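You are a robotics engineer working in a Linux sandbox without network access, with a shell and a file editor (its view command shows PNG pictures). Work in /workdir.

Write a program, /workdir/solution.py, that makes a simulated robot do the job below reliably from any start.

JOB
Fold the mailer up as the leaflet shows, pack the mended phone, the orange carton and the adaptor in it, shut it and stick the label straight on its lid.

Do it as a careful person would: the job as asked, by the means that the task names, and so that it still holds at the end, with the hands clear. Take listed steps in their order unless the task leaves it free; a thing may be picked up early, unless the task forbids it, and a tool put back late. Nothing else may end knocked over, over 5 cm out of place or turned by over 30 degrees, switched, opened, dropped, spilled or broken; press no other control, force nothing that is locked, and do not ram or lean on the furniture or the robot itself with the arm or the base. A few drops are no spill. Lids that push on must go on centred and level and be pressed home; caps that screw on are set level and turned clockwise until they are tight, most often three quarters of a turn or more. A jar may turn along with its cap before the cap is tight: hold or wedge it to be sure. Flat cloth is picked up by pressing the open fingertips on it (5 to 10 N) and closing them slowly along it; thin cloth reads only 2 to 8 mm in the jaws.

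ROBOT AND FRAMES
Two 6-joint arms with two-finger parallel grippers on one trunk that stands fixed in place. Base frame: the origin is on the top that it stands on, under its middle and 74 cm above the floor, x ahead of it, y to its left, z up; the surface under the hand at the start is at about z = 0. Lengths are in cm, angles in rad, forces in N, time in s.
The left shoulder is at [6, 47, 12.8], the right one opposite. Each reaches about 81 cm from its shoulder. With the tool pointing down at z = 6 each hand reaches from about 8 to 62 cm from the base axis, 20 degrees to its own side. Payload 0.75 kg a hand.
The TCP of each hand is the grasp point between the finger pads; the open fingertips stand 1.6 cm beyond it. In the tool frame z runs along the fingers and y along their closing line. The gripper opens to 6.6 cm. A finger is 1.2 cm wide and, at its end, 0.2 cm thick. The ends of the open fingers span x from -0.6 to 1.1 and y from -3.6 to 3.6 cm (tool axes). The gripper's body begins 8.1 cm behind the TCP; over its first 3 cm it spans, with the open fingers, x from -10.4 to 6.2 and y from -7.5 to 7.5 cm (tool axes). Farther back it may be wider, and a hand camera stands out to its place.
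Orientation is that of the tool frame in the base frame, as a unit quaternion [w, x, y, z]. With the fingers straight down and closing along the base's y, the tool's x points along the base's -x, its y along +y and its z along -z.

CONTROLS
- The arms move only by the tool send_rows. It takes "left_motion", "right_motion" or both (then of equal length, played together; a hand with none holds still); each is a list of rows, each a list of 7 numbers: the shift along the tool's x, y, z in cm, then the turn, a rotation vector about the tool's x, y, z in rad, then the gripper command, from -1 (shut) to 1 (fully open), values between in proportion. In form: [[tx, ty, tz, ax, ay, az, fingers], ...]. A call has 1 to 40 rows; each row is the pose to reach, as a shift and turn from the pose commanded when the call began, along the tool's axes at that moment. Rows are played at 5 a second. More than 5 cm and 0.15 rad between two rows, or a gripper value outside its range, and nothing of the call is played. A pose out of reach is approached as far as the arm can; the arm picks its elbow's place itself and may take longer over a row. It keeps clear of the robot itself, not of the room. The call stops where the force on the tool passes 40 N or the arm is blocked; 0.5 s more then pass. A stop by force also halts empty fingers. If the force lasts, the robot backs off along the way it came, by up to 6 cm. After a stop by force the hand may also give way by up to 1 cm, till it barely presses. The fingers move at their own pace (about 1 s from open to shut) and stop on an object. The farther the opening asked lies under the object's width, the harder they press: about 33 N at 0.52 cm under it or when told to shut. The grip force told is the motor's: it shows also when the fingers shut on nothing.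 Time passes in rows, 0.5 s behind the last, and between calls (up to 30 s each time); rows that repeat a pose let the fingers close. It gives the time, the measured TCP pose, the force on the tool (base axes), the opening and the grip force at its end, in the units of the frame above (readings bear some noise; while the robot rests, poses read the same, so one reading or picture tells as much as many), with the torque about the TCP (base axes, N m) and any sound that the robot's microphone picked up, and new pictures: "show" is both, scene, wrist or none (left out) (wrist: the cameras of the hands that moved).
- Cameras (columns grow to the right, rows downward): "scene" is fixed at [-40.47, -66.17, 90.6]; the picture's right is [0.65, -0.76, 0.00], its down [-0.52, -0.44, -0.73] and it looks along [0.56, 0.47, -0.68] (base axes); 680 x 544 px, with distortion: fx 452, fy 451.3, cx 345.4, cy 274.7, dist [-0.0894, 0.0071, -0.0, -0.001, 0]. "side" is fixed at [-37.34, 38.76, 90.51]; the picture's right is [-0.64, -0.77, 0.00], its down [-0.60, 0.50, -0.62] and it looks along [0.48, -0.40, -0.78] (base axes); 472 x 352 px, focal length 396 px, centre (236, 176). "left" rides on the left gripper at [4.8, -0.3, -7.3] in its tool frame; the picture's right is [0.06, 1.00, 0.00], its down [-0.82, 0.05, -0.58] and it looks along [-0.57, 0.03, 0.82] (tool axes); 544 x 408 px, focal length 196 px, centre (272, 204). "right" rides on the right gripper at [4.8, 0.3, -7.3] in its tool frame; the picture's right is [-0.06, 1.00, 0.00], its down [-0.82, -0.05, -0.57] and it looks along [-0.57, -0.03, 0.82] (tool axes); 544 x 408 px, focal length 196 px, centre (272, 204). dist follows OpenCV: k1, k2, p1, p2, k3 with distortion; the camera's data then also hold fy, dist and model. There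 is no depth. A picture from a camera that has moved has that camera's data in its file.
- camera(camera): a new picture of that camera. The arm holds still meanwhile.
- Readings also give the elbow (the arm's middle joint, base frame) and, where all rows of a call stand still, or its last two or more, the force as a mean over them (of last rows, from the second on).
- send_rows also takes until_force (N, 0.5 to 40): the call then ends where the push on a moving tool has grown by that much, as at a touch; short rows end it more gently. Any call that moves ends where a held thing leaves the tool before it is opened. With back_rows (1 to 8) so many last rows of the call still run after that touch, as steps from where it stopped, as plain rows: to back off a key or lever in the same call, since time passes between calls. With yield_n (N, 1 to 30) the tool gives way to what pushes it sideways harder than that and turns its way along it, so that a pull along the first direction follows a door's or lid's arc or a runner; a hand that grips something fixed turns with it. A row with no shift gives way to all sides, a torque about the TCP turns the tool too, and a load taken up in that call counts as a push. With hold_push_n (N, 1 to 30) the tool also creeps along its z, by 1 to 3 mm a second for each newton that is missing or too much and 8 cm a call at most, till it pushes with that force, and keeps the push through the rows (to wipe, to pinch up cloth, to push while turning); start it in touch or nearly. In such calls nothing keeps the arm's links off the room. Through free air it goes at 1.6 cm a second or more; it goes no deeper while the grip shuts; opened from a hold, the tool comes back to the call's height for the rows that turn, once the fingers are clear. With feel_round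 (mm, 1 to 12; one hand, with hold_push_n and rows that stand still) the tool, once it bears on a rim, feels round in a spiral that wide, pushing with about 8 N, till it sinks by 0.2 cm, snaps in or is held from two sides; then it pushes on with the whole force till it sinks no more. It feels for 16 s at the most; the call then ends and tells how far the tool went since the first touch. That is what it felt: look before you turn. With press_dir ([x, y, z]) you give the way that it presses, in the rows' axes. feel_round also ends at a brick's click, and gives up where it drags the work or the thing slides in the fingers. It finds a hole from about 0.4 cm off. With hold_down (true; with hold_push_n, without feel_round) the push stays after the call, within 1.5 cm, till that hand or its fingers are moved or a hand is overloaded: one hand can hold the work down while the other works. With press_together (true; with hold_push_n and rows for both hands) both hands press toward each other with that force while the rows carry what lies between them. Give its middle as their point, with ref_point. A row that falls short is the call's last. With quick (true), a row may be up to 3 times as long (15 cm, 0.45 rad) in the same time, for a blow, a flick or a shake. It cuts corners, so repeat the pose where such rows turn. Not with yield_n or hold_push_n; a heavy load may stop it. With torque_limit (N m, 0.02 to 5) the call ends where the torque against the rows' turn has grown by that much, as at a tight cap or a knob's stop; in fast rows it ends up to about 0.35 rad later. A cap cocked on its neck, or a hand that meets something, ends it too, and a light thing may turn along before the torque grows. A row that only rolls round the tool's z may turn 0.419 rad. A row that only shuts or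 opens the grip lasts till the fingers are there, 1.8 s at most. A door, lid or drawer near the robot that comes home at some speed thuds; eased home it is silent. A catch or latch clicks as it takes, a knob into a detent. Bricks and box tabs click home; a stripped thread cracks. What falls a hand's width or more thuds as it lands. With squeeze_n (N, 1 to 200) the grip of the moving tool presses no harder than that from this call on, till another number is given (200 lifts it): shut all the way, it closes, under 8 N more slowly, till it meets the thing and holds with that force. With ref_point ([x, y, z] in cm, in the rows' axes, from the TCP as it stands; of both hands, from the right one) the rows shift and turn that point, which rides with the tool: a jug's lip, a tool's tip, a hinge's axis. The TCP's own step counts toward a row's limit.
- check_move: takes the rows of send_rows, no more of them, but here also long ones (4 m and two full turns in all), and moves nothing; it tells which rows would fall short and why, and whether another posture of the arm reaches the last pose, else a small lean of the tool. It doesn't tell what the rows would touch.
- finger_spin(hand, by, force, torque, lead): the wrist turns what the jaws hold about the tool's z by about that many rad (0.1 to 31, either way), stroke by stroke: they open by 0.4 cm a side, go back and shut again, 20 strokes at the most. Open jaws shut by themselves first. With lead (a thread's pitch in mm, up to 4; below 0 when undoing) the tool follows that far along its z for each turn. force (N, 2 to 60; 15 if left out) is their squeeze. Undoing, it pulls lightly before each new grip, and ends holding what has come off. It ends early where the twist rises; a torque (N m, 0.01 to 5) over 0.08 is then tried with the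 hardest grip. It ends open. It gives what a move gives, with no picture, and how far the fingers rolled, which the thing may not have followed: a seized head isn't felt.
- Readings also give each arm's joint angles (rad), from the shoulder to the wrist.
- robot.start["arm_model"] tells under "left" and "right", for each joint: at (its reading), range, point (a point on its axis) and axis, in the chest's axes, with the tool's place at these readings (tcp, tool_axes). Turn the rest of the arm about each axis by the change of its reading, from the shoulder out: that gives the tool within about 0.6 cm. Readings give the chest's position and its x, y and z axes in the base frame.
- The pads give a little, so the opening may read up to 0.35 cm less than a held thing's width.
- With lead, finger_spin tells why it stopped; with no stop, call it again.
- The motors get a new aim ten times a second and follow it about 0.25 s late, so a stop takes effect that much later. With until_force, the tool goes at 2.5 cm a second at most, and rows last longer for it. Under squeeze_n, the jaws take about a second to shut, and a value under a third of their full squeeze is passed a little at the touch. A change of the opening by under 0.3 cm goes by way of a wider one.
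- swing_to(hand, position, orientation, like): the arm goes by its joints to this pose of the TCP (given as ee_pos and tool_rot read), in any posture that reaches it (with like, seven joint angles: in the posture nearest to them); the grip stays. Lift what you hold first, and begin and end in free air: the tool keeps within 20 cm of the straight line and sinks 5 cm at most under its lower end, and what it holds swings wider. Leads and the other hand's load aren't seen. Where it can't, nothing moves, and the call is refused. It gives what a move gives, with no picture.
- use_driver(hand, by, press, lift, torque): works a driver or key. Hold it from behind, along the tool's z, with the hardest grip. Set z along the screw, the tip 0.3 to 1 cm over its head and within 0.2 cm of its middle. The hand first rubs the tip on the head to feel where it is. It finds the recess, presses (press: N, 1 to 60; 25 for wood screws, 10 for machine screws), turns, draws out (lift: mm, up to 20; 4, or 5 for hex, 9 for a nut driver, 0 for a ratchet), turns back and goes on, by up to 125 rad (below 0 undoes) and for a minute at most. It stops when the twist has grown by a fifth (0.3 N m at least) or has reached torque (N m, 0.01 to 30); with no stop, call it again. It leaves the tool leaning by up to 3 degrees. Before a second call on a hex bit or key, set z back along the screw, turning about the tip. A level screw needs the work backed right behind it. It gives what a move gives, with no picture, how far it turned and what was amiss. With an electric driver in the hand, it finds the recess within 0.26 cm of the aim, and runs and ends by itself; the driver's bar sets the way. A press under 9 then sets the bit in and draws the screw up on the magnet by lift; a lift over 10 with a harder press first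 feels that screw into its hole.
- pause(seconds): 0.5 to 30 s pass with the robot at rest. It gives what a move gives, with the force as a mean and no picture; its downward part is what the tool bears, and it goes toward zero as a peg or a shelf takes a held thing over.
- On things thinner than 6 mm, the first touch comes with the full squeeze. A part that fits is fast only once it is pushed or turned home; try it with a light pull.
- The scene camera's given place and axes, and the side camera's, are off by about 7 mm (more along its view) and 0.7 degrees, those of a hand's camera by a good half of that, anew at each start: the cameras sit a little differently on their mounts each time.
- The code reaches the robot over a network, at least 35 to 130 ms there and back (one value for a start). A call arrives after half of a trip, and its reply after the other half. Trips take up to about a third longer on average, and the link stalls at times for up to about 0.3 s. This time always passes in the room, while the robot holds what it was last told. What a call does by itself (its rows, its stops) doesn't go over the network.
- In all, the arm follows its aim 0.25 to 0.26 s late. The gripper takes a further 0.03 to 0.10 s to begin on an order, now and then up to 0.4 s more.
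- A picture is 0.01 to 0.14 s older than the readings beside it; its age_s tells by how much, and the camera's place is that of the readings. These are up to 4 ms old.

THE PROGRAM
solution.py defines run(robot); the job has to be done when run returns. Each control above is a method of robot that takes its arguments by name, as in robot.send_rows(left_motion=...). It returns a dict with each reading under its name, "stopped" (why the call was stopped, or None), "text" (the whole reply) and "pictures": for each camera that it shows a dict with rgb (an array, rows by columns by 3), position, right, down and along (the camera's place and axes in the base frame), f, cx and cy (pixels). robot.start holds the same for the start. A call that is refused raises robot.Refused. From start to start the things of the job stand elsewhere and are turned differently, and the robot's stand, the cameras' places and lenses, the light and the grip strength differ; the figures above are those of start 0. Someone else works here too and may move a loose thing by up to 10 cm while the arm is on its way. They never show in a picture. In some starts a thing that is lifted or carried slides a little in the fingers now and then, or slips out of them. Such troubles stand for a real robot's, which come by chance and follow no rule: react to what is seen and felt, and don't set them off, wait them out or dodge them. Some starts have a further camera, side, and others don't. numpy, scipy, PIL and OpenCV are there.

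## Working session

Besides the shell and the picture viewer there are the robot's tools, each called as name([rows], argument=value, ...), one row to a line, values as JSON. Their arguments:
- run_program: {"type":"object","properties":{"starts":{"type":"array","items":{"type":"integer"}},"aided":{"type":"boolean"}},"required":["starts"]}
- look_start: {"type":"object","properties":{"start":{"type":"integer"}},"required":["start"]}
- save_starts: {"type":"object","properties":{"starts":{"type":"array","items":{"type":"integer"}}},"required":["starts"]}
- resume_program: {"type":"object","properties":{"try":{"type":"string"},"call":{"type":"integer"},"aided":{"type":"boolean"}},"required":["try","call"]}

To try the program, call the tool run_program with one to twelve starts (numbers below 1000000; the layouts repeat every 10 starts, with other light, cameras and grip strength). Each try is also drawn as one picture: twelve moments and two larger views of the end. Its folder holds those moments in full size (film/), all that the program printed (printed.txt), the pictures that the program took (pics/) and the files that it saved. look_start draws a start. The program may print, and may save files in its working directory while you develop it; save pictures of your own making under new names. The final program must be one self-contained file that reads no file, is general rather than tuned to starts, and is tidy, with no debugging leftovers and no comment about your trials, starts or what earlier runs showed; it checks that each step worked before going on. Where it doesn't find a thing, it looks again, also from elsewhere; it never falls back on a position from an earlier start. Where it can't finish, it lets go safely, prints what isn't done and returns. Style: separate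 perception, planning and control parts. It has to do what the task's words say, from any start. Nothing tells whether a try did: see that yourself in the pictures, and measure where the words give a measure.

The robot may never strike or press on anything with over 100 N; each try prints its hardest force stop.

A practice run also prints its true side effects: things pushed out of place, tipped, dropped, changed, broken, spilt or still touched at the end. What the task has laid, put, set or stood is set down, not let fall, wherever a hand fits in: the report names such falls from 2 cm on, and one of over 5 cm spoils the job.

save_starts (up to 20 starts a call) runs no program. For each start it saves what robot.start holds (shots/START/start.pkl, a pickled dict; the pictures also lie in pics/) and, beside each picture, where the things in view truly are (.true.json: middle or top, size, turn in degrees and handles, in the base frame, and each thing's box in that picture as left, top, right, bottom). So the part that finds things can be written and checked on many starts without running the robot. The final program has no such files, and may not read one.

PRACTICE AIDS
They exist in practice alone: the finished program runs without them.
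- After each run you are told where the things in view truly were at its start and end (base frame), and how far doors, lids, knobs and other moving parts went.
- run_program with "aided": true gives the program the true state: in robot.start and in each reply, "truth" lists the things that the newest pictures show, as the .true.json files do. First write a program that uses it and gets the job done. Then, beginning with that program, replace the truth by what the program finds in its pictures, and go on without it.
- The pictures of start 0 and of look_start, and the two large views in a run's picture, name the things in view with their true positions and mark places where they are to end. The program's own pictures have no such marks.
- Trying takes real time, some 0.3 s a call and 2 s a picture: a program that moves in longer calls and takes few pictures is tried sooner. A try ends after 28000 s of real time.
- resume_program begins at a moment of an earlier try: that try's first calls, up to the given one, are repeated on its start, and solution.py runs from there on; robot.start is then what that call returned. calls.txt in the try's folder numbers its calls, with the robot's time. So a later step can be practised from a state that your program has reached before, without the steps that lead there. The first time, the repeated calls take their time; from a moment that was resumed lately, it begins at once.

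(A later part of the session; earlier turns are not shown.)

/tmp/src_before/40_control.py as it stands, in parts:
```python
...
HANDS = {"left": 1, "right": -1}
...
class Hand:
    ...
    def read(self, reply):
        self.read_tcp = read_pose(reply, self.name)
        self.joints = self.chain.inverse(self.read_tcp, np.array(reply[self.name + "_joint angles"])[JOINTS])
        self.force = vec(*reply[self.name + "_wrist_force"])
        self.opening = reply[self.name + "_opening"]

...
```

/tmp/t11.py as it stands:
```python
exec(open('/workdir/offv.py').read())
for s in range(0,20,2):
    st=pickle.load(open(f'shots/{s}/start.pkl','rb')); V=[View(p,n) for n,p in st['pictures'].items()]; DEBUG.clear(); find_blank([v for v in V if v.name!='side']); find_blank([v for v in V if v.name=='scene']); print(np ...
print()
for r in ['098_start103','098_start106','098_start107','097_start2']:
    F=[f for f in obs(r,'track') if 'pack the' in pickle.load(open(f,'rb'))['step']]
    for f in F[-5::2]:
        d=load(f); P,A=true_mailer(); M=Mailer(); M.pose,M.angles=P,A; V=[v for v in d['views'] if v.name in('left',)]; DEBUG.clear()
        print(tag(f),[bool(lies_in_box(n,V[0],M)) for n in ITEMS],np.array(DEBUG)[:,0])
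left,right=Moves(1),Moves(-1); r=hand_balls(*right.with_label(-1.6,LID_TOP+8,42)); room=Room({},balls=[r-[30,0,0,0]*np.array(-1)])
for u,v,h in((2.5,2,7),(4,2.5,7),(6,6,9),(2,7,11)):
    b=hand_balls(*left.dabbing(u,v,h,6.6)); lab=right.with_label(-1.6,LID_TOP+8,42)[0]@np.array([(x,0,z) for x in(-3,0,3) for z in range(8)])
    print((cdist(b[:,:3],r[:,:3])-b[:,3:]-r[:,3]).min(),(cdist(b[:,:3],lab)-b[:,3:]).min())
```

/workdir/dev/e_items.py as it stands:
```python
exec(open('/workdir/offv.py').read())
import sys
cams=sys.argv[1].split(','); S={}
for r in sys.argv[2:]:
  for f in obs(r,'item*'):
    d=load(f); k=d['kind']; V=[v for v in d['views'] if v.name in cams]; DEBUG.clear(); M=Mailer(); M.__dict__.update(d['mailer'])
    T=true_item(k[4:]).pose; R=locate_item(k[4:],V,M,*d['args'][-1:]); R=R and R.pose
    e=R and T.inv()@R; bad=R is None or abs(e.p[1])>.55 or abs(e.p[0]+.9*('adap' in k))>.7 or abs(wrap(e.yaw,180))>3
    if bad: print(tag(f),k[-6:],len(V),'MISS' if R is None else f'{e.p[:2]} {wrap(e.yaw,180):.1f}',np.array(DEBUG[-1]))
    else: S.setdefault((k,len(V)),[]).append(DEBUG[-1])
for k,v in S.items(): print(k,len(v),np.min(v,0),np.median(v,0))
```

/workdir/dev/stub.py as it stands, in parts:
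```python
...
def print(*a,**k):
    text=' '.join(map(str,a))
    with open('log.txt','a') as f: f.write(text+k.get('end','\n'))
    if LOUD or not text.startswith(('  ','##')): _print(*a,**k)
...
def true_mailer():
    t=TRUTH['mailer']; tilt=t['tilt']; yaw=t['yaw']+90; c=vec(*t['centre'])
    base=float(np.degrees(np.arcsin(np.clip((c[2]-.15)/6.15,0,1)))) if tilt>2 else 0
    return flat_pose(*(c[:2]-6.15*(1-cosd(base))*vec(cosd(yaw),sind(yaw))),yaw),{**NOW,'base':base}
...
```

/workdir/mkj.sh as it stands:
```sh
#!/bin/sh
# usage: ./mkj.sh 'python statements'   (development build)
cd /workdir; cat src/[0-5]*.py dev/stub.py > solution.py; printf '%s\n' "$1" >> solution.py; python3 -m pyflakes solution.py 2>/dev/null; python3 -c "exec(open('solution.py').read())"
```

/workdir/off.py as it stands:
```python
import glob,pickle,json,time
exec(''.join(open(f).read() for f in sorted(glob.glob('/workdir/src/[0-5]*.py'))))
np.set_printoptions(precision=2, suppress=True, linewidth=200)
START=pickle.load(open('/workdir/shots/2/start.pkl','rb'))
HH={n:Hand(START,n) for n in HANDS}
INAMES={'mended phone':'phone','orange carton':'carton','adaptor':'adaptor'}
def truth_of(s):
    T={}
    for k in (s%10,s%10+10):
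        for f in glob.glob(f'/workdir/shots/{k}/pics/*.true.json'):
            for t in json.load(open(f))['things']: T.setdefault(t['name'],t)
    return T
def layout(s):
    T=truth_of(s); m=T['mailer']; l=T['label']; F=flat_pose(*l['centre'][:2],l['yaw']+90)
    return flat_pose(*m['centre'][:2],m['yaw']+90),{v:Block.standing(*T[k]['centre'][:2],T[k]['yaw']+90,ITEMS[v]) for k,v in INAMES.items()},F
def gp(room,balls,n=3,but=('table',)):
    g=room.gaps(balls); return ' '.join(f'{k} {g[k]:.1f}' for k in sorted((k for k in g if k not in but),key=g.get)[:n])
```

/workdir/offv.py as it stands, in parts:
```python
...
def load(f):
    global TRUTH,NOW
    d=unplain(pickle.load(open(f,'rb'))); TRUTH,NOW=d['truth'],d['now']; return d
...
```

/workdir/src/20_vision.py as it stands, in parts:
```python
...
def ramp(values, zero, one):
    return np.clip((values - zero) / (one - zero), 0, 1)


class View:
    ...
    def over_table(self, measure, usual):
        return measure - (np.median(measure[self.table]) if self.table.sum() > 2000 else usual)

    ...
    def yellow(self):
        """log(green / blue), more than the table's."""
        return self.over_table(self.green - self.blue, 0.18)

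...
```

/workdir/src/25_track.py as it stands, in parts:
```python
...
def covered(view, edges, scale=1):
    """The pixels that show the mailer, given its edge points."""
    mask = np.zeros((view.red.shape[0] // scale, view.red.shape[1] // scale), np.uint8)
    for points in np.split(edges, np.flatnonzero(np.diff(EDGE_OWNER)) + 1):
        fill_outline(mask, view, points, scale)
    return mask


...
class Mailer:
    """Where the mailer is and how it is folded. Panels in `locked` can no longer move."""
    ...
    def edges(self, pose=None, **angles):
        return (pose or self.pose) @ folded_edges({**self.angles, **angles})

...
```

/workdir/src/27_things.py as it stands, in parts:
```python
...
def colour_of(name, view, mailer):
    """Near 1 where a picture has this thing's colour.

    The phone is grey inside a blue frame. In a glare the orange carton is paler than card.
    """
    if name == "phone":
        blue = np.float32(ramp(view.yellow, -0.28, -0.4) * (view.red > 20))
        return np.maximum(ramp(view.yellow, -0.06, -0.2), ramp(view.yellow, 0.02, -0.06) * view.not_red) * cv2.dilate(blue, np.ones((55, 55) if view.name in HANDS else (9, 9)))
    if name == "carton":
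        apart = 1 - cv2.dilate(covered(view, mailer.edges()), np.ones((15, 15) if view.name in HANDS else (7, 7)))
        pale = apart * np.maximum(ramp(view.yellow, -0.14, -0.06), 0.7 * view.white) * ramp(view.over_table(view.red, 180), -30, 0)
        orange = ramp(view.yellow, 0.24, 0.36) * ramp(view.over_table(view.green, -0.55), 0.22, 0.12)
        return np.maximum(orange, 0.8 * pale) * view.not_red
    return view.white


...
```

```bash
cd /workdir && cat > /tmp/t12.py <<'E'
exec(open('/workdir/offv.py').read())
rows=[]
for f in ['098_start103/obs_0415','098_start106/obs_0425','098_start106/obs_0444']:
    d=load('runs/'+f+'_track.pkl'); P,A=true_mailer(); M=Mailer(); M.pose,M.angles=P,A; v=[v for v in d['views'] if v.name=='left'][0]
    rows.append(np.vstack([v.rgb[:280,72:472,::-1],np.dstack([np.uint8(255*colour_of('carton',v,M))]*3)[:280,72:472]]))
    c=colour_of('carton',v,M)>.5; print(np.percentile(v.rgb[c],[10,50,90],axis=0),np.percentile(v.over_table(v.green,0)[c],[10,50,90]),np.percentile(v.yellow[c],[10,50,90]))
cv2.imwrite('pics/a.png',np.hstack(rows))
E
python3 /tmp/t12.py
```

```text
[[ 52.  34.  17.]
 [ 91.  59.  31.]
 [255. 255. 254.]] [0.02 0.1  0.46] [-0.19  0.32  0.44]
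[[ 42.  29.  15.]
 [ 75.  51.  29.]
 [242. 246. 246.]] [0.03 0.1  0.44] [-0.15  0.32  0.44]
[[ 28.  18.   7.]
 [ 98.  61.  24.]
 [243. 247. 238.]] [-0.24  0.04  0.43] [-0.11  0.4   1.02]
```

View /workdir/pics/a.png

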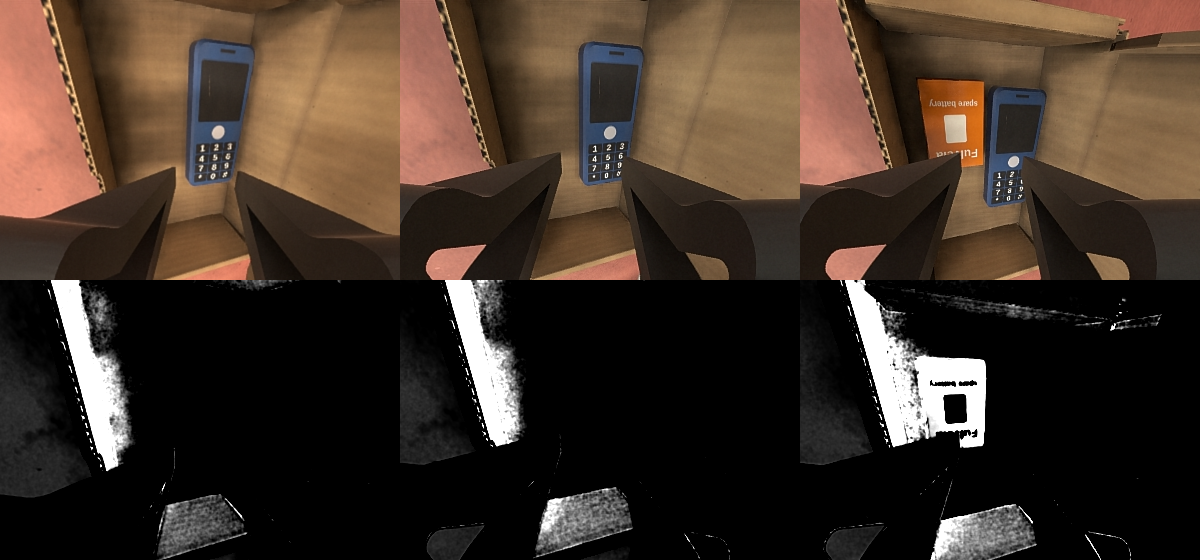

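```bash
cd /workdir && python3 - <<'E'
s=open('src/27_things.py').read()
a=s.index("        apart = 1 -"); b=s.index("    return view.white\n")
s=s[:a]+'''        bright, green = view.over_table(np.log(view.red), 5.2), view.over_table(view.green, -0.55)
        orange = ramp(view.yellow, 0.24, 0.36) * ramp(green, 0.22, 0.12) * ramp(bright, -0.5, -0.3)
        pale = np.maximum(ramp(view.yellow, -0.14, -0.06), 0.7 * view.white) * ramp(bright, -0.18, 0)
        apart = 1 - cv2.dilate(covered(view, mailer.edges()), np.ones((15, 15) if view.name in HANDS else (7, 7)))
        return np.maximum(orange, 0.8 * pale * apart) * view.not_red
'''+s[b:]
open('src/27_things.py','w').write(s)
E
python3 /tmp/t11.py | sed -n 2,13p | cut -c30-; OMP_NUM_THREADS=1 python3 dev/e_items.py scene,left '098_start10*' '0[789]*_start[25]'; ./mkj.sh 'MAXFAIL=3'
```

```text
lse] [0.83 0.   0.09]
se] [0.8  0.51 0.16]
e] [0.56 0.3  0.55]
lse] [0.85 0.   0.16]
se] [0.81 0.53 0.17]
ue] [0.63 0.22 0.46]
lse] [0.86 0.   0.04]
se] [0.81 0.53 0.11]
ue] [0.6  0.27 0.56]
e] [0.8  0.   0.16]
] [0.83 0.6  0.1 ]
] [0.57 0.28 0.56]
074_2:0054 daptor 1 MISS [0.19 0.3 ]
('itemadaptor', 2) 13 [1.46 0.71] [1.48 0.95]
('itemcarton', 2) 15 [1.07 0.77] [1.34 1.  ]
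('itemphone', 2) 13 [1.05 0.75] [1.24 0.75]
('itemcarton', 1) 6 [0.7 1. ] [0.75 1.  ]
('itemadaptor', 1) 19 [0.8  0.95] [0.84 0.96]
('itemphone', 1) 11 [0.83 1.  ] [0.86 1.  ]
```

run_program(starts=[110,111,114,115,118,119], aided=true)

```text
start 110: the program ran to its end; ended at 776 s after 572 calls; force stops 0; side effects: none; picture: runs/105_start110/film.png
truly, at the start (base frame, cm): mailer middle [14.5, -9.0, 0.2], turned -95.0 degrees; mended phone middle [5.2, 25.9, 0.8], turned -93.0 degrees; mailer inside top [14.9, -9.0, 0.3], turned -95.0 degrees; orange carton middle [20.1, 32.6, 0.8], turned -87.0 degrees; adaptor middle [17.3, 22.6, 1.1], turned -102.0 degrees; label middle [29.2, -42.6, 7.5], turned -127.0 degrees; mailer lid middle [33.7, -10.6, 0.2], turned to -0.0 degrees (shut 90.0, open 0.0); mailer tuck flap middle [42.8, -11.3, 0.2], turned to -0.0 degrees (shut 90.0, open 0.0); mailer back wall middle [24.2, -9.8, 0.2], turned to -0.0 degrees (shut 90.0, open 0.0); mailer left lid wing middle [34.7, 1.3, 0.2], turned to 0.0 degrees (shut 90.0, open 0.0); mailer right lid wing middle [32.7, -22.4, 0.2], turned to 0.0 degrees (shut 90.0, open 0.0); mailer left back ear middle [25.1, 3.0, 0.2], turned to 0.0 degrees (shut 90.0, open 0.0); mailer right back ear middle [23.0, -22.5, 0.2], turned to 0.0 degrees (shut 90.0, open 0.0); mailer left inner wall middle [16.3, 12.6, 0.2], turned to 0.0 degrees (shut 90.0, open 0.0); mailer left outer wall middle [15.6, 4.9, 0.2], turned to 0.0 degrees (shut 90.0, open 0.0); mailer left wall top middle [15.9, 8.8, 0.2], turned to 0.0 degrees (shut 90.0, open 0.0)
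truly, at the end (base frame, cm): mailer middle [28.1, 2.5, 0.2], turned -89.0 degrees; label middle [28.2, 2.5, 7.2], turned -89.0 degrees; mailer left wall top middle [27.9, 12.5, 7.3], turned to 86.9 degrees (shut 90.0, open 0.0); label feeder middle [32.2, -44.9, 3.8], turned -127.0 degrees; mailer left outer wall middle [27.9, 12.9, 3.7], turned to 89.6 degrees (shut 90.0, open 0.0); mailer left front ear middle [24.2, 12.5, 3.8], turned to 89.6 degrees (shut 90.0, open 0.0); mailer left lid wing middle [28.3, 11.5, 4.4], turned to 95.4 degrees (shut 90.0, open 0.0); mailer left inner wall middle [27.9, 12.1, 3.8], turned to 92.5 degrees (shut 90.0, open 0.0); mailer right wall top middle [28.2, -7.5, 7.3], turned to 87.8 degrees (shut 90.0, open 0.0); mailer right outer wall middle [28.2, -7.8, 3.7], turned to 89.6 degrees (shut 90.0, open 0.0); mailer right front ear middle [24.5, -7.5, 3.8], turned to 89.7 degrees (shut 90.0, open 0.0); mailer right inner wall middle [28.2, -7.1, 3.8], turned to 91.6 degrees (shut 90.0, open 0.0); mailer lid middle [28.4, 2.5, 7.0], turned to 93.5 degrees (shut 90.0, open 0.0); mailer tuck flap middle [22.3, 2.4, 3.6], turned to 85.8 degrees (shut 90.0, open 0.0); mailer front wall middle [21.6, 2.4, 3.7], turned to 84.2 degrees (shut 90.0, open 0.0); mailer back wall middle [34.3, 2.6, 3.7], turned to 88.7 degrees (shut 90.0, open 0.0)
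truly, parts that move: mailer lid turns from 90 (shut) to 0 (open) degrees: -0 at the start, -13.2 to 93.6 on the way, 93.5 at the end; mailer tuck flap turns from 90 (shut) to 0 (open) degrees: -0 at the start, -0 to 108.8 on the way, 85.8 at the end; mailer back wall turns from 90 (shut) to 0 (open) degrees: -0 at the start, -0 to 138.5 on the way, 88.7 at the end; mailer left lid wing turns from 90 (shut) to 0 (open) degrees: 0 at the start, -0.2 to 172 on the way, 95.4 at the end; mailer right lid wing turns from 90 (shut) to 0 (open) degrees: 0 at the start, 0 to 172 on the way, 90.1 at the end; mailer left back ear turns from 90 (shut) to 0 (open) degrees: 0 at the start, -7.2 to 167 on the way, 89.5 at the end; mailer right back ear turns from 90 (shut) to 0 (open) degrees: 0 at the start, -101.2 to 168.1 on the way, 89.6 at the end; mailer left inner wall turns from 90 (shut) to 0 (open) degrees: 0 at the start, 0 to 109.9 on the way, 92.5 at the end
lift the front edge: not yet as it should be.
END call 566
mended phone [3.7 1.3 1.1] 1 0 [0.3, 1.9]; orange carton [-2.   3.9  1.1] 1 0 [0.3, 1.9]; adaptor [-1.3 -5.   1.4] 1 0 [0.3, 2.4]; label [0.2 0.1 7.2] -89 2 [7.0, 7.4];

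start 111: the program ran to its end; ended at 874 s after 598 calls; force stops 1, the hardest at 40 N; side effects: none; picture: runs/105_start111/film.png
truly, at the start (base frame, cm): mailer middle [22.3, -12.7, 0.2], turned -68.0 degrees; mended phone middle [5.1, 24.5, 0.8], turned -90.0 degrees; mailer inside top [22.7, -12.5, 0.3], turned -68.0 degrees; orange carton middle [21.1, 25.7, 0.8], turned -109.0 degrees; adaptor middle [26.9, 18.1, 1.1], turned -100.0 degrees; label middle [26.1, -48.7, 7.5], turned -98.0 degrees; mailer left lid wing middle [35.7, 5.6, 0.2], turned to 0.0 degrees (shut 90.0, open 0.0); mailer back wall middle [31.3, -9.0, 0.2], turned to -0.0 degrees (shut 90.0, open 0.0); mailer right back ear middle [35.9, -20.9, 0.2], turned to 0.0 degrees (shut 90.0, open 0.0); mailer left back ear middle [26.4, 2.8, 0.2], turned to 0.0 degrees (shut 90.0, open 0.0); mailer right outer wall middle [27.5, -25.5, 0.2], turned to 0.0 degrees (shut 90.0, open 0.0); mailer lid middle [40.1, -5.4, 0.2], turned to -0.0 degrees (shut 90.0, open 0.0); mailer right lid wing middle [44.6, -16.4, 0.2], turned to 0.0 degrees (shut 90.0, open 0.0); mailer right wall top middle [29.0, -29.1, 0.2], turned to 0.0 degrees (shut 90.0, open 0.0); mailer right inner wall middle [30.4, -32.7, 0.2], turned to 0.0 degrees (shut 90.0, open 0.0); mailer tuck flap middle [48.6, -2.0, 0.2], turned to -0.0 degrees (shut 90.0, open 0.0)
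truly, at the end (base frame, cm): mailer middle [27.8, 2.3, 0.2], turned -91.0 degrees; label middle [27.9, 2.4, 7.2], turned -91.0 degrees; mailer left wall top middle [27.9, 12.3, 7.3], turned to 82.8 degrees (shut 90.0, open 0.0); mailer left outer wall middle [27.9, 12.6, 3.7], turned to 89.7 degrees (shut 90.0, open 0.0); mailer left inner wall middle [27.9, 11.9, 3.8], turned to 96.5 degrees (shut 90.0, open 0.0); mailer left lid wing middle [28.0, 11.2, 4.4], turned to 95.7 degrees (shut 90.0, open 0.0); mailer right wall top middle [27.6, -7.7, 7.3], turned to 86.3 degrees (shut 90.0, open 0.0); label feeder middle [29.9, -49.2, 3.8], turned -98.0 degrees; mailer right outer wall middle [27.6, -8.1, 3.7], turned to 89.6 degrees (shut 90.0, open 0.0); mailer right front ear middle [23.9, -7.7, 3.8], turned to 89.5 degrees (shut 90.0, open 0.0); mailer right inner wall middle [27.6, -7.4, 3.8], turned to 93.1 degrees (shut 90.0, open 0.0); mailer lid middle [27.8, 2.3, 7.0], turned to 91.1 degrees (shut 90.0, open 0.0); mailer tuck flap middle [21.9, 2.4, 3.6], turned to 88.4 degrees (shut 90.0, open 0.0); mailer front wall middle [21.3, 2.4, 3.7], turned to 84.9 degrees (shut 90.0, open 0.0); mailer back wall middle [33.8, 2.2, 3.7], turned to 91.1 degrees (shut 90.0, open 0.0); leaflet middle [51.7, -51.3, 13.3], turned -86.0 degrees
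truly, parts that move: mailer left lid wing turns from 90 (shut) to 0 (open) degrees: 0 at the start, 0 to 172 on the way, 95.7 at the end; mailer back wall turns from 90 (shut) to 0 (open) degrees: -0 at the start, -0 to 137.5 on the way, 91.1 at the end; mailer right back ear turns from 90 (shut) to 0 (open) degrees: 0 at the start, -101.1 to 168.7 on the way, 89.7 at the end; mailer left back ear turns from 90 (shut) to 0 (open) degrees: 0 at the start, -5.3 to 167.8 on the way, 89.5 at the end; mailer right outer wall turns from 90 (shut) to 0 (open) degrees: 0 at the start, -1.6 to 90.5 on the way, 89.6 at the end; mailer lid turns from 90 (shut) to 0 (open) degrees: -0 at the start, -12 to 91.2 on the way, 91.1 at the end; mailer right lid wing turns from 90 (shut) to 0 (open) degrees: 0 at the start, 0 to 170 on the way, 90.8 at the end; mailer right wall top turns from 90 (shut) to 0 (open) degrees: 0 at the start, -1.7 to 88.9 on the way, 86.3 at the end
lift the front edge: not yet as it should be.
fold the back wall: a move ended early: stopped in row 3 (right hand): the force on the tool passed its limit at 40 N (the readings are from after the stop); the commanded pose is now the measured one.
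END call 592
mended phone [3.7 0.9 1.1] -1 0 [0.3, 1.9]; orange carton [-1.8  3.9  1.1] -1 0 [0.3, 1.9]; adaptor [-1.7 -5.1  1.4] -2 0 [0.3, 2.4]; label [0.2 0.  7.2] 89 2 [7.0, 7.4];

start 114: the program ran to its end; ended at 272 s after 186 calls; force stops 0; side effects: none; picture: runs/105_start114/film.png
truly, at the start (base frame, cm): mailer middle [17.5, -6.2, 0.2], turned -90.0 degrees; mended phone middle [5.6, 23.2, 0.8], turned -80.0 degrees; mailer inside top [17.9, -6.2, 0.3], turned -90.0 degrees; orange carton middle [15.2, 32.7, 0.8], turned -48.0 degrees; adaptor middle [33.2, 15.6, 1.1], turned -78.0 degrees; label middle [29.4, -33.5, 7.5], turned -90.0 degrees; mailer lid middle [36.8, -6.2, 0.2], turned to -0.0 degrees (shut 90.0, open 0.0); mailer back wall middle [27.3, -6.2, 0.2], turned to -0.0 degrees (shut 90.0, open 0.0); mailer tuck flap middle [46.0, -6.2, 0.2], turned to -0.0 degrees (shut 90.0, open 0.0); mailer left lid wing middle [36.8, 5.7, 0.2], turned to 0.0 degrees (shut 90.0, open 0.0); mailer right lid wing middle [36.8, -18.0, 0.2], turned to 0.0 degrees (shut 90.0, open 0.0); mailer left back ear middle [27.1, 6.6, 0.2], turned to 0.0 degrees (shut 90.0, open 0.0); mailer right back ear middle [27.1, -18.9, 0.2], turned to 0.0 degrees (shut 90.0, open 0.0); mailer left inner wall middle [17.6, 15.5, 0.2], turned to 0.0 degrees (shut 90.0, open 0.0); mailer left outer wall middle [17.6, 7.7, 0.2], turned to 0.0 degrees (shut 90.0, open 0.0); mailer right outer wall middle [17.5, -20.1, 0.2], turned to 0.0 degrees (shut 90.0, open 0.0)
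truly, at the end (base frame, cm): mailer middle [26.2, -0.2, 1.7], turned -95.0 degrees; mended phone middle [29.8, 33.7, 0.8], turned 61.0 degrees; mailer inside top [26.6, -0.2, 1.7], turned -95.0 degrees; orange carton middle [15.2, 32.7, 0.8], turned -48.0 degrees; adaptor middle [36.7, 39.6, 1.1], turned -104.0 degrees; label middle [29.4, -33.5, 7.5], turned -90.0 degrees; label feeder middle [33.2, -33.4, 3.8], turned -90.0 degrees; mailer left inner wall middle [28.1, 21.3, 1.7], turned to -0.0 degrees (shut 90.0, open 0.0); mailer right inner wall middle [24.2, -21.7, 1.7], turned to -0.1 degrees (shut 90.0, open 0.0); mailer left front ear middle [18.7, 13.3, 5.3], turned to 0.0 degrees (shut 90.0, open 0.0); mailer left wall top middle [27.8, 17.5, 1.7], turned to -0.0 degrees (shut 90.0, open 0.0); mailer right wall top middle [24.6, -17.9, 1.7], turned to -0.1 degrees (shut 90.0, open 0.0); mailer left outer wall middle [27.4, 13.7, 1.7], turned to 0.0 degrees (shut 90.0, open 0.0); mailer right front ear middle [16.4, -12.1, 5.3], turned to 0.0 degrees (shut 90.0, open 0.0); mailer right outer wall middle [24.9, -14.0, 1.7], turned to 0.1 degrees (shut 90.0, open 0.0); mailer right back ear middle [34.4, -13.7, 0.2], turned to 0.3 degrees (shut 90.0, open 0.0)
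truly, parts that move: mailer lid turns from 90 (shut) to 0 (open) degrees: -0 at the start, -1 to 0.3 on the way, -0.9 at the end; mailer back wall turns from 90 (shut) to 0 (open) degrees: -0 at the start, -0 to 52.6 on the way, 14.4 at the end; mailer tuck flap turns from 90 (shut) to 0 (open) degrees: -0 at the start, -0 to 0.1 on the way, 0.1 at the end; mailer left lid wing turns from 90 (shut) to 0 (open) degrees: 0 at the start, 0 to 0.1 on the way, 0.1 at the end; mailer right lid wing turns from 90 (shut) to 0 (open) degrees: 0 at the start, 0 to 0.2 on the way, 0.2 at the end; mailer left back ear turns from 90 (shut) to 0 (open) degrees: 0 at the start, -0.5 to 0.1 on the way, 0 at the end; mailer right back ear turns from 90 (shut) to 0 (open) degrees: 0 at the start, 0 to 0.5 on the way, 0.3 at the end; mailer left inner wall turns from 90 (shut) to 0 (open) degrees: 0 at the start, 0 to 0 on the way, -0 at the end
crease the front wall: a move ended early: out of reach.
fold the back wall: a move ended early: out of reach.
While standing back: a move ended early: out of reach.
fold the back wall: a move ended early: out of reach.
While standing back: a move ended early: out of reach.
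fold the back wall: a move ended early: out of reach.
While standing back: a move ended early: out of reach.
GIVEN UP 3 tries did not do it
mended phone [ 0.7 33.9  0.8] 66 0 [0.0, 1.6]; orange carton [-13.7  31.7   0.8] -43 0 [0.0, 1.6]; adaptor [ 7.1 40.4  1.1] 81 0 [0.0, 2.1]; label [  6.2 -33.    7.5] -85 0 [7.4, 7.6];

start 115: the program ran to its end; ended at 736 s after 532 calls; force stops 0; side effects: none; picture: runs/105_start115/film.png
truly, at the start (base frame, cm): mailer middle [16.9, -6.4, 0.2], turned -104.0 degrees; mended phone middle [6.3, 23.5, 0.8], turned -69.0 degrees; mailer inside top [17.2, -6.5, 0.3], turned -104.0 degrees; orange carton middle [23.7, 32.3, 0.8], turned -108.0 degrees; adaptor middle [29.1, 22.3, 1.1], turned -113.0 degrees; label middle [26.9, -36.3, 7.5], turned -99.0 degrees; mailer lid middle [35.5, -11.1, 0.2], turned to -0.0 degrees (shut 90.0, open 0.0); mailer back wall middle [26.3, -8.8, 0.2], turned to -0.0 degrees (shut 90.0, open 0.0); mailer left lid wing middle [38.4, 0.5, 0.2], turned to 0.0 degrees (shut 90.0, open 0.0); mailer left back ear middle [29.2, 3.6, 0.2], turned to 0.0 degrees (shut 90.0, open 0.0); mailer tuck flap middle [44.4, -13.3, 0.2], turned to -0.0 degrees (shut 90.0, open 0.0); mailer right lid wing middle [32.7, -22.6, 0.2], turned to 0.0 degrees (shut 90.0, open 0.0); mailer right back ear middle [23.1, -21.1, 0.2], turned to 0.0 degrees (shut 90.0, open 0.0); brown tape roll middle [54.5, 40.0, 2.4], turned -90.0 degrees; mailer left outer wall middle [20.2, 7.0, 0.2], turned to 0.0 degrees (shut 90.0, open 0.0); mailer left inner wall middle [22.0, 14.5, 0.2], turned to 0.0 degrees (shut 90.0, open 0.0)
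truly, at the end (base frame, cm): mailer middle [28.0, 2.2, 0.2], turned -90.0 degrees; label middle [28.0, 2.6, 7.2], turned -91.0 degrees; label feeder middle [30.7, -36.9, 3.8], turned -99.0 degrees; mailer left wall top middle [28.0, 12.2, 7.3], turned to 86.8 degrees (shut 90.0, open 0.0); mailer left outer wall middle [28.0, 12.6, 3.7], turned to 89.6 degrees (shut 90.0, open 0.0); mailer left front ear middle [24.3, 12.2, 3.8], turned to 89.5 degrees (shut 90.0, open 0.0); mailer left lid wing middle [28.1, 11.2, 4.4], turned to 95.5 degrees (shut 90.0, open 0.0); mailer left inner wall middle [28.0, 11.9, 3.8], turned to 92.6 degrees (shut 90.0, open 0.0); mailer right wall top middle [28.0, -7.8, 7.3], turned to 86.5 degrees (shut 90.0, open 0.0); mailer right outer wall middle [28.0, -8.1, 3.7], turned to 89.6 degrees (shut 90.0, open 0.0); mailer right front ear middle [24.2, -7.8, 3.8], turned to 89.5 degrees (shut 90.0, open 0.0); mailer right inner wall middle [28.0, -7.4, 3.8], turned to 92.9 degrees (shut 90.0, open 0.0); mailer lid middle [28.0, 2.2, 7.0], turned to 91.1 degrees (shut 90.0, open 0.0); leaflet middle [50.6, -46.7, 13.3], turned -93.0 degrees; mailer tuck flap middle [22.1, 2.2, 3.6], turned to 88.4 degrees (shut 90.0, open 0.0); mailer front wall middle [21.5, 2.2, 3.7], turned to 84.1 degrees (shut 90.0, open 0.0)
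truly, parts that move: mailer lid turns from 90 (shut) to 0 (open) degrees: -0 at the start, -13.7 to 91.2 on the way, 91.1 at the end; mailer back wall turns from 90 (shut) to 0 (open) degrees: -0 at the start, -0 to 138.6 on the way, 91.1 at the end; mailer left lid wing turns from 90 (shut) to 0 (open) degrees: 0 at the start, 0 to 172 on the way, 95.5 at the end; mailer left back ear turns from 90 (shut) to 0 (open) degrees: 0 at the start, -7.3 to 164.9 on the way, 89.5 at the end; mailer tuck flap turns from 90 (shut) to 0 (open) degrees: -0 at the start, -0 to 108.4 on the way, 88.4 at the end; mailer right lid wing turns from 90 (shut) to 0 (open) degrees: 0 at the start, 0 to 172 on the way, 90.2 at the end; mailer right back ear turns from 90 (shut) to 0 (open) degrees: 0 at the start, -101.5 to 166.5 on the way, 89.5 at the end; mailer left outer wall turns from 90 (shut) to 0 (open) degrees: 0 at the start, 0 to 90.4 on the way, 89.6 at the end
END call 526
mended phone [3.7 0.6 1.1] -1 0 [0.3, 1.9]; orange carton [-1.8  3.6  1.1] -1 0 [0.3, 1.9]; adaptor [-1.7 -5.2  1.4] -2 0 [0.3, 2.4]; label [0.1 0.1 7.2] 88 2 [7.0, 7.4];

start 118: the program ran to its end; ended at 897 s after 657 calls; force stops 0; side effects: none; picture: runs/105_start118/film.png
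truly, at the start (base frame, cm): mailer middle [17.7, -13.5, 0.2], turned -56.0 degrees; mended phone middle [4.7, 22.7, 0.8], turned -65.0 degrees; mailer inside top [18.0, -13.2, 0.3], turned -56.0 degrees; orange carton middle [19.8, 30.6, 0.8], turned -80.0 degrees; adaptor middle [25.9, 20.4, 1.1], turned -87.0 degrees; label middle [23.8, -50.4, 7.5], turned -77.0 degrees; mailer left lid wing middle [27.0, 7.2, 0.2], turned to 0.0 degrees (shut 90.0, open 0.0); mailer tuck flap middle [41.2, 2.5, 0.2], turned to -0.0 degrees (shut 90.0, open 0.0); mailer lid middle [33.6, -2.7, 0.2], turned to -0.0 degrees (shut 90.0, open 0.0); mailer right back ear middle [32.8, -18.7, 0.2], turned to 0.0 degrees (shut 90.0, open 0.0); mailer left back ear middle [18.4, 2.5, 0.2], turned to 0.0 degrees (shut 90.0, open 0.0); mailer right wall top middle [27.7, -28.2, 0.2], turned to 0.0 degrees (shut 90.0, open 0.0); mailer right inner wall middle [29.8, -31.4, 0.2], turned to 0.0 degrees (shut 90.0, open 0.0); mailer right outer wall middle [25.5, -25.0, 0.2], turned to 0.0 degrees (shut 90.0, open 0.0); mailer right lid wing middle [40.3, -12.5, 0.2], turned to 0.0 degrees (shut 90.0, open 0.0); mailer back wall middle [25.7, -8.0, 0.2], turned to -0.0 degrees (shut 90.0, open 0.0)
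truly, at the end (base frame, cm): label middle [30.2, 2.2, 7.3], turned -95.0 degrees; mailer left wall top middle [27.9, 12.5, 7.3], turned to 85.9 degrees (shut 90.0, open 0.0); mailer left outer wall middle [27.9, 12.9, 3.7], turned to 89.6 degrees (shut 90.0, open 0.0); mailer left front ear middle [24.1, 12.6, 3.8], turned to 89.5 degrees (shut 90.0, open 0.0); mailer left lid wing middle [27.9, 11.5, 4.4], turned to 93.9 degrees (shut 90.0, open 0.0); mailer left inner wall middle [27.9, 12.2, 3.8], turned to 93.5 degrees (shut 90.0, open 0.0); mailer right wall top middle [27.7, -7.5, 7.3], turned to 86.4 degrees (shut 90.0, open 0.0); label feeder middle [27.5, -49.5, 3.8], turned -77.0 degrees; mailer right outer wall middle [27.7, -7.8, 3.7], turned to 89.6 degrees (shut 90.0, open 0.0); mailer right inner wall middle [27.7, -7.1, 3.8], turned to 93.0 degrees (shut 90.0, open 0.0); mailer lid middle [27.8, 2.5, 7.0], turned to 91.1 degrees (shut 90.0, open 0.0); leaflet middle [48.9, -49.0, 13.3], turned -84.0 degrees; mailer tuck flap middle [21.9, 2.6, 3.6], turned to 88.4 degrees (shut 90.0, open 0.0); mailer front wall middle [21.3, 2.6, 3.7], turned to 84.1 degrees (shut 90.0, open 0.0); brown tape roll middle [54.5, 40.0, 2.4], turned -90.0 degrees
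truly, parts that move: mailer left lid wing turns from 90 (shut) to 0 (open) degrees: 0 at the start, -1.6 to 172 on the way, 93.9 at the end; mailer tuck flap turns from 90 (shut) to 0 (open) degrees: -0 at the start, -0 to 108.4 on the way, 88.4 at the end; mailer lid turns from 90 (shut) to 0 (open) degrees: -0 at the start, -13.7 to 91.2 on the way, 91.1 at the end; mailer right back ear turns from 90 (shut) to 0 (open) degrees: 0 at the start, -101.3 to 168 on the way, 89.6 at the end; mailer left back ear turns from 90 (shut) to 0 (open) degrees: 0 at the start, -6.5 to 167 on the way, 89.5 at the end; mailer right wall top turns from 90 (shut) to 0 (open) degrees: 0 at the start, -1 to 89.9 on the way, 86.4 at the end; mailer right inner wall turns from 90 (shut) to 0 (open) degrees: 0 at the start, -1.1 to 109.7 on the way, 93 at the end; mailer right outer wall turns from 90 (shut) to 0 (open) degrees: 0 at the start, 0 to 90.5 on the way, 89.6 at the end
roll the right side over: not yet as it should be.
pack the carton: the carton is not in the fingers, which closed to 0.0 cm.
stick the label on: not yet as it should be.
stick the label on: not yet as it should be.
stick the label on: not yet as it should be.
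GIVEN UP 3 tries did not do it
mended phone [3.8 0.5 1.1] 0 0 [0.3, 1.9]; orange carton [-1.7  3.4  1.1] 0 0 [0.3, 1.9]; adaptor [-1.4 -5.6  1.4] -1 0 [0.3, 2.4]; label [ 2.6 -0.5  7.3] 85 2 [7.1, 7.5];

start 119: the program ran to its end; ended at 96 s after 78 calls; force stops 0; side effects: none; picture: runs/105_start119/film.png
truly, at the start (base frame, cm): mailer middle [24.7, -4.0, 0.2], turned -118.0 degrees; mended phone middle [6.5, 25.7, 0.8], turned -79.0 degrees; mailer inside top [25.0, -4.2, 0.3], turned -118.0 degrees; orange carton middle [30.3, 26.9, 0.8], turned -83.0 degrees; adaptor middle [19.7, 19.6, 1.1], turned -99.0 degrees; label middle [26.3, -40.2, 7.5], turned -63.0 degrees; mailer back wall middle [33.3, -8.5, 0.2], turned to -0.0 degrees (shut 90.0, open 0.0); mailer lid middle [41.7, -13.0, 0.2], turned to -0.0 degrees (shut 90.0, open 0.0); mailer left back ear middle [39.1, 2.8, 0.2], turned to 0.0 degrees (shut 90.0, open 0.0); mailer left lid wing middle [47.3, -2.5, 0.2], turned to 0.0 degrees (shut 90.0, open 0.0); mailer right back ear middle [27.2, -19.7, 0.2], turned to 0.0 degrees (shut 90.0, open 0.0); mailer right lid wing middle [36.2, -23.5, 0.2], turned to 0.0 degrees (shut 90.0, open 0.0); mailer left outer wall middle [31.2, 8.3, 0.2], turned to 0.0 degrees (shut 90.0, open 0.0); mailer tuck flap middle [49.8, -17.3, 0.2], turned to -0.0 degrees (shut 90.0, open 0.0); mailer right outer wall middle [18.2, -16.2, 0.2], turned to 0.0 degrees (shut 90.0, open 0.0); mailer left wall top middle [33.0, 11.8, 0.2], turned to 0.0 degrees (shut 90.0, open 0.0)
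truly, at the end (base frame, cm): mailer middle [24.7, -4.0, 0.2], turned -118.0 degrees; mended phone middle [6.5, 25.7, 0.8], turned -79.0 degrees; mailer inside top [25.0, -4.2, 0.3], turned -118.0 degrees; orange carton middle [30.3, 26.9, 0.8], turned -83.0 degrees; adaptor middle [31.0, 35.7, 1.1], turned -114.0 degrees; label middle [26.3, -40.2, 7.5], turned -63.0 degrees; label feeder middle [29.7, -38.5, 3.8], turned -63.0 degrees; mailer right back ear middle [27.2, -19.7, 0.2], turned to 0.0 degrees (shut 90.0, open 0.0); mailer right lid wing middle [36.2, -23.5, 0.2], turned to 0.0 degrees (shut 90.0, open 0.0); mailer right inner wall middle [14.6, -23.1, 0.2], turned to 0.0 degrees (shut 90.0, open 0.0); mailer right wall top middle [16.4, -19.7, 0.2], turned to 0.0 degrees (shut 90.0, open 0.0); mailer right outer wall middle [18.2, -16.2, 0.2], turned to 0.0 degrees (shut 90.0, open 0.0); mailer left inner wall middle [34.8, 15.1, 0.2], turned to 0.0 degrees (shut 90.0, open 0.0); mailer left front ear middle [22.2, 11.8, 0.2], turned to -0.0 degrees (shut 90.0, open 0.0); mailer left wall top middle [33.0, 11.8, 0.2], turned to 0.0 degrees (shut 90.0, open 0.0); leaflet middle [49.6, -49.1, 13.3], turned -88.0 degrees
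truly, parts that move: mailer back wall turns from 90 (shut) to 0 (open) degrees: -0 at the start, -0 to -0 on the way, -0 at the end; mailer lid turns from 90 (shut) to 0 (open) degrees: -0 at the start, -0 to -0 on the way, -0 at the end; mailer left back ear turns from 90 (shut) to 0 (open) degrees: 0 at the start, 0 to 0 on the way, 0 at the end; mailer left lid wing turns from 90 (shut) to 0 (open) degrees: 0 at the start, 0 to 0 on the way, 0 at the end; mailer right back ear turns from 90 (shut) to 0 (open) degrees: 0 at the start, 0 to 0 on the way, 0 at the end; mailer right lid wing turns from 90 (shut) to 0 (open) degrees: 0 at the start, 0 to 0 on the way, 0 at the end; mailer left outer wall turns from 90 (shut) to 0 (open) degrees: 0 at the start, 0 to 0 on the way, 0 at the end; mailer tuck flap turns from 90 (shut) to 0 (open) degrees: -0 at the start, -0 to -0 on the way, -0 at the end
bring the mailer to its place for the walls: the left hand has no way to [43.8  1.9  5. ].
bring the mailer to its place for the walls: the left hand has no way to [43.7  1.9  5. ].
bring the mailer to its place for the walls: the left hand has no way to [43.7  1.9  5. ].
GIVEN UP 3 tries did not do it
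mended phone [-29.7  17.9   0.8] -51 0 [0.0, 1.6]; orange carton [-9.3 30.1  0.8] -55 0 [0.0, 1.6]; adaptor [-12.8  38.2   1.1] -86 0 [0.0, 2.1]; label [ 18.8 -31.    7.5] -35 0 [7.4, 7.6];
```

```bash
cd /workdir; sed -n '/## 2 /,$p' runs/105_start114/log.txt | cut -c1-200 | head -30; echo; sed -n '/## 13/,/## 14/p;/## 19/,/## 20/p;/## 22/,$p' runs/105_start118/log.txt | cut -c1-200; echo; sed -n '/## 2 /,/## 5/p' runs/105_start111/log.txt | cut -c1-200;  sed -n '/## 2 /,/## 3/p' runs/105_start110/log.txt | cut -c1-200; grep -h -e held -e stuck runs/105*/log.txt | sed 's/np.float64//g;s/array//g'
```

```text
## 2 lift the front edge c74 115s
  c83 [25.8 -1.4] -4 t0   [t12] ERR [0.09 0.18] -0.2 
  c97 [25.75 -1.19] -5 t13 back=13 outerR=3 base=13  [t12] ERR [0.16 0.16] 0.5 
## 3 crease the front wall c97 147s
   >> call 106 right hand out of reach, approached as far as the arm can: row 6 (row 6: the arm would mee
crease the front wall: a move ended early: out of reach.
  c118 [26.   -0.08] -5 t15 front=26  [s11] ERR [0.14 0.1 ] -0.1 
## 4 fold the back wall c118 174s
  c124 [26.   -0.08] -5 t15   [t12] ERR [0.19 0.05] -0.1 
   >> call 128 right hand out of reach, approached as far as the arm can: row 1 (row 1: the arm would mee
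fold the back wall: a move ended early: out of reach.
   >> call 134 right hand out of reach, approached as far as the arm can: row 4 (row 4: the arm would mee
While standing back: a move ended early: out of reach.
  c140 [26.   -0.18] -5 t15   [s11] ERR [0.12 0.17] -0.1 
  c147 [26.   -0.18] -5 t15   [t12] ERR [0.19 0.14] -0.1 
   >> call 151 right hand out of reach, approached as far as the arm can: row 1 (row 1: the arm would mee
fold the back wall: a move ended early: out of reach.
   >> call 157 right hand out of reach, approached as far as the arm can: row 4 (row 4: the arm would mee
While standing back: a move ended early: out of reach.
  c163 [26.   -0.18] -5 t14   [s11] ERR [0.13 0.17] -0.0 
  c170 [26.   -0.18] -5 t14   [t12] ERR [0.18 0.1 ] -0.0 
   >> call 174 right hand out of reach, approached as far as the arm can: row 1 (row 1: the arm would mee
fold the back wall: a move ended early: out of reach.
   >> call 180 right hand out of reach, approached as far as the arm can: row 4 (row 4: the arm would mee
While standing back: a move ended early: out of reach.
  c186 [26.   -0.18] -5 t14   [s11] ERR [0.09 0.13] -0.0 
GIVEN UP 3 tries did not do it
mended phone [ 0.7 33.9  0.8] 66 0 [0.0, 1.6]; orange carton [-13.7  31.7   0.8] -43 0 [0.0, 1.6]; adaptor [ 7.1 40.4  1.1] 81 0 [0.0, 2.1]; label [  6.2 -33.    7.5] -85 0 [7.4, 7.6]; 

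## 13 roll the right side over c296 409s
  c307 [23.2  5.6] 0 t1 topR=4 innerR=3 outerR=4  [t5] ERR [-0.27  0.17] 0.5 
  c312 [23.1  5.6] 0 t0   [t5] ERR [-0.18  0.19] 0.4 
  c319 [23.   5.7] -1 t0 topR=47 innerR=10 outerR=90  [t5] ERR [-0.29  0.17] 0.4 
   >> call 320 stopped in row 16 (right hand): the held thing left the tool; the commanded pose is now th [[-1.3, -9.6, 16.4], [3.4, 9.2, 0.7]] -> [[0.2, -2.6, 2.6], [-0.4, -5.2, -0.2]]
  c325 [23.7  6.4] 3 t0 backearR=89 topR=90 innerR=53 frontearR=89  [t5] ERR [-0.21  0.15] 0.3 innerR+10
  c337 [23.7  6.5] 2 t0 topR=51 innerR=56 outerR=51  [t9] ERR [-0.2   0.18] 0.6 tuck+5 topR+24 innerR+25 outerR+39
roll the right side over: not yet as it should be.
  c345 [23.7  6.5] 2 t0   [s5] ERR [-0.29  0.28] 0.3 tuck+6
  c354 [23.4  7. ] 1 t0 topR=70 innerR=83 outerR=88 back=85  [t5] ERR [-0.24  0.1 ] 0.1 tuck+6 topR+17 innerR-17
   >> call 359 heard: click, click
  c366 [23.3  6.9] 0 t0 topR=88 innerR=91  [t5] ERR [-0.19  0.22] 0.7 tuck+6
## 14 fold the right wing c366 490s
## 19 pack the carton c446 616s
   carton (array([19.4, 30.7,  0.8]), 11) ERR [-0.42  0.12] 1 [0.78 1.  ]
pack the carton: the carton is not in the fingers, which closed to 0.0 cm.
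  c460 [28.1  1.9] -1 t0   [s6] ERR [-0.13  0.12] 0.8 
   carton (array([21.7, 25. ,  0.8]), 11) ERR [-0.33  0.05] 0 [0.66 0.82]
   carton (array([21.6, 25.1,  0.8]), 11) ERR [-0.35  0.07] -0 [0.81 1.  ]
  c472 [28.1  1.9] -1 t0   [t6] ERR [-0.23  0.13] 0.8 
  c481 [28.1  1.9] -1 t0 front=85  [t6] ERR [-0.23  0.14] 1.0 
   lies_in_box True [0.59]
## 20 pack the adaptor c481 663s
## 22 take the label c514 711s
   label (array([ 24.1, -50.1,   7.5]), 13) ERR [0.31 0.29] 0 [1.32 1.  ]
   label None  [0.29 0.36]
## 23 stick the label on c526 736s
  c533 [27.9  2. ] 0 t0   [t4] ERR [-0.27  0.22] -0.1 
   held (np.float64(5.7), array([0.2, 0. , 0. ]), array([ 0., -6.,  0.])) TRUE (np.float64(8.1), array([0.3, 0. , 0. ])) 1.0
  c571 [27.8  2.2] -1 t0   [t5] ERR [-0.17  0.26] 0.8 
   locate_stuck_label (array([ 2.15, -0.24,  0.1 ]), np.float64(-4.1)) [1.]
stick the label on: not yet as it should be.
  c581 [27.8  2.2] -1 t0   [s5] ERR [-0.13  0.21] 0.8 
   locate_stuck_label (array([ 2.23, -0.29, -0.09]), np.float64(-3.3)) [1.]
  c609 [27.8  2.4] 0 t0   [t5] ERR [-0.2   0.19] -0.2 
   locate_stuck_label (array([ 2.18, -0.22,  0.08]), np.float64(-3.6)) [1.]
stick the label on: not yet as it should be.
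  c619 [27.8  2.4] 0 t0   [s5] ERR [-0.17  0.15] 0.0 
   locate_stuck_label (array([ 2.22, -0.27, -0.04]), np.float64(-3.5)) [1.]
  c647 [27.8  2.5] 0 t0   [t5] ERR [-0.25  0.25] -0.1 
   locate_stuck_label (array([ 2.18, -0.24,  0.07]), np.float64(-3.7)) [1.]
stick the label on: not yet as it should be.
  c657 [27.8  2.5] 0 t0   [s5] ERR [-0.18  0.19] 0.1 
   locate_stuck_label (array([ 2.22, -0.27, -0.09]), np.float64(-3.2)) [1.]
GIVEN UP 3 tries did not do it
mended phone [3.8 0.5 1.1] 0 0 [0.3, 1.9]; orange carton [-1.7  3.4  1.1] 0 0 [0.3, 1.9]; adaptor [-1.4 -5.6  1.4] -1 0 [0.3, 2.4]; label [ 2.6 -0.5  7.3] 85 2 [7.1, 7.5]; 

## 2 lift the front edge c72 110s
  c81 [25.2 -3.7] 1 t0   [t6] ERR [-0.03 -0.04] 0.0 
  c95 [25.3 -3.6] 0 t1   [t6] ERR [-0.14  0.01] 0.8 
lift the front edge: not yet as it should be.
  c105 [25.3 -3.6] 0 t1   [s7] ERR [-0.27  0.11] 0.6 
  c114 [25.3 -3.5] 0 t1   [t6] ERR [-0.17 -0.03] 0.8 
  c128 [25.23 -3.3 ] 0 t14 back=14 outerR=3 base=14  [t6] ERR [-0.05 -0.03] 0.5 
## 3 crease the front wall c128 188s
  c141 [25.3 -3.3] 0 t0 front=27  [t6] ERR [-0.02 -0.08] 0.7 
## 4 fold the back wall c141 205s
  c147 [25.3 -3.2] 0 t14 base=15  [t8] ERR [0.02 0.06] 0.5 
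  c155 [25.3 -3.3] 0 t0   [t8] ERR [ 0.   -0.02] 0.8 
   >> call 159 stopped in row 3 (right hand): the force on the tool passed its limit at 40 N (the reading [[5.8, 0.3, 19.2], [6.2, 4.5, 23.6]] -> [[-4.9, 9.1, 2.9], [0.3, 3.1, 2.3]]
fold the back wall: a move ended early: stopped in row 3 (right hand): the force on the tool passed its limit at 40 N (the readings are from after the stop); the commanded pose is now the measured one
  c171 [23.8 -2.4] 9 t0 wingL=8 back=72  [s8] ERR [-0.25  0.08] 0.1 
## 5 fold the front wall c171 248s
## 2 lift the front edge c52 71s
  c61 [25.3 -3.5] 2 t0   [t10] ERR [-0.3  -0.02] -1.0 
  c75 [25.3 -3.4] 1 t1   [t9] ERR [-0.3   0.03] -0.2 
lift the front edge: not yet as it should be.
  c85 [25.3 -3.4] 1 t0   [s10] ERR [-0.37  0.05] -0.2 
  c94 [25.3 -3.3] 1 t0   [t10] ERR [-0.32 -0.08] -0.2 
  c108 [25.33 -3.2 ] 1 t14 back=14 outerR=3 base=14  [t9] ERR [-0.32  0.06] -0.5 
## 3 crease the front wall c108 145s
   held ((6.5), ([0.1, 0. , 0. ]), ([0., 0., 0.])) TRUE ((6.4), ([-0.,  0.,  0.])) 1.0
   locate_stuck_label (([-0.31,  0.09,  0.  ]), (-0.1)) [1.]
   held ((6.4), ([0.2, 0. , 0. ]), ([ 0., -3.,  0.])) TRUE ((6.4), ([0.1, 0. , 0. ])) 1.0
   locate_stuck_label (([-0.03,  0.13,  0.01]), (-0.7)) [1.]
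   held ((7.1), ([0.6, 0. , 0. ]), ([0., 1., 0.])) TRUE ((6.9), ([0.6, 0. , 0. ])) 1.0
   locate_stuck_label (([-0.17,  0.41,  0.02]), (-1.3)) [1.]
   >> call 320 stopped in row 16 (right hand): the held thing left the tool; the commanded pose is now th [[-1.3, -9.6, 16.4], [3.4, 9.2, 0.7]] -> [[0.2, -2.6, 2.6], [-0.4, -5.2, -0.2]]
   held ((5.7), ([0.2, 0. , 0. ]), ([ 0., -6.,  0.])) TRUE ((8.1), ([0.3, 0. , 0. ])) 1.0
   locate_stuck_label (([ 2.15, -0.24,  0.1 ]), (-4.1)) [1.]
   locate_stuck_label (([ 2.23, -0.29, -0.09]), (-3.3)) [1.]
   locate_stuck_label (([ 2.18, -0.22,  0.08]), (-3.6)) [1.]
   locate_stuck_label (([ 2.22, -0.27, -0.04]), (-3.5)) [1.]
   locate_stuck_label (([ 2.18, -0.24,  0.07]), (-3.7)) [1.]
   locate_stuck_label (([ 2.22, -0.27, -0.09]), (-3.2)) [1.]
```

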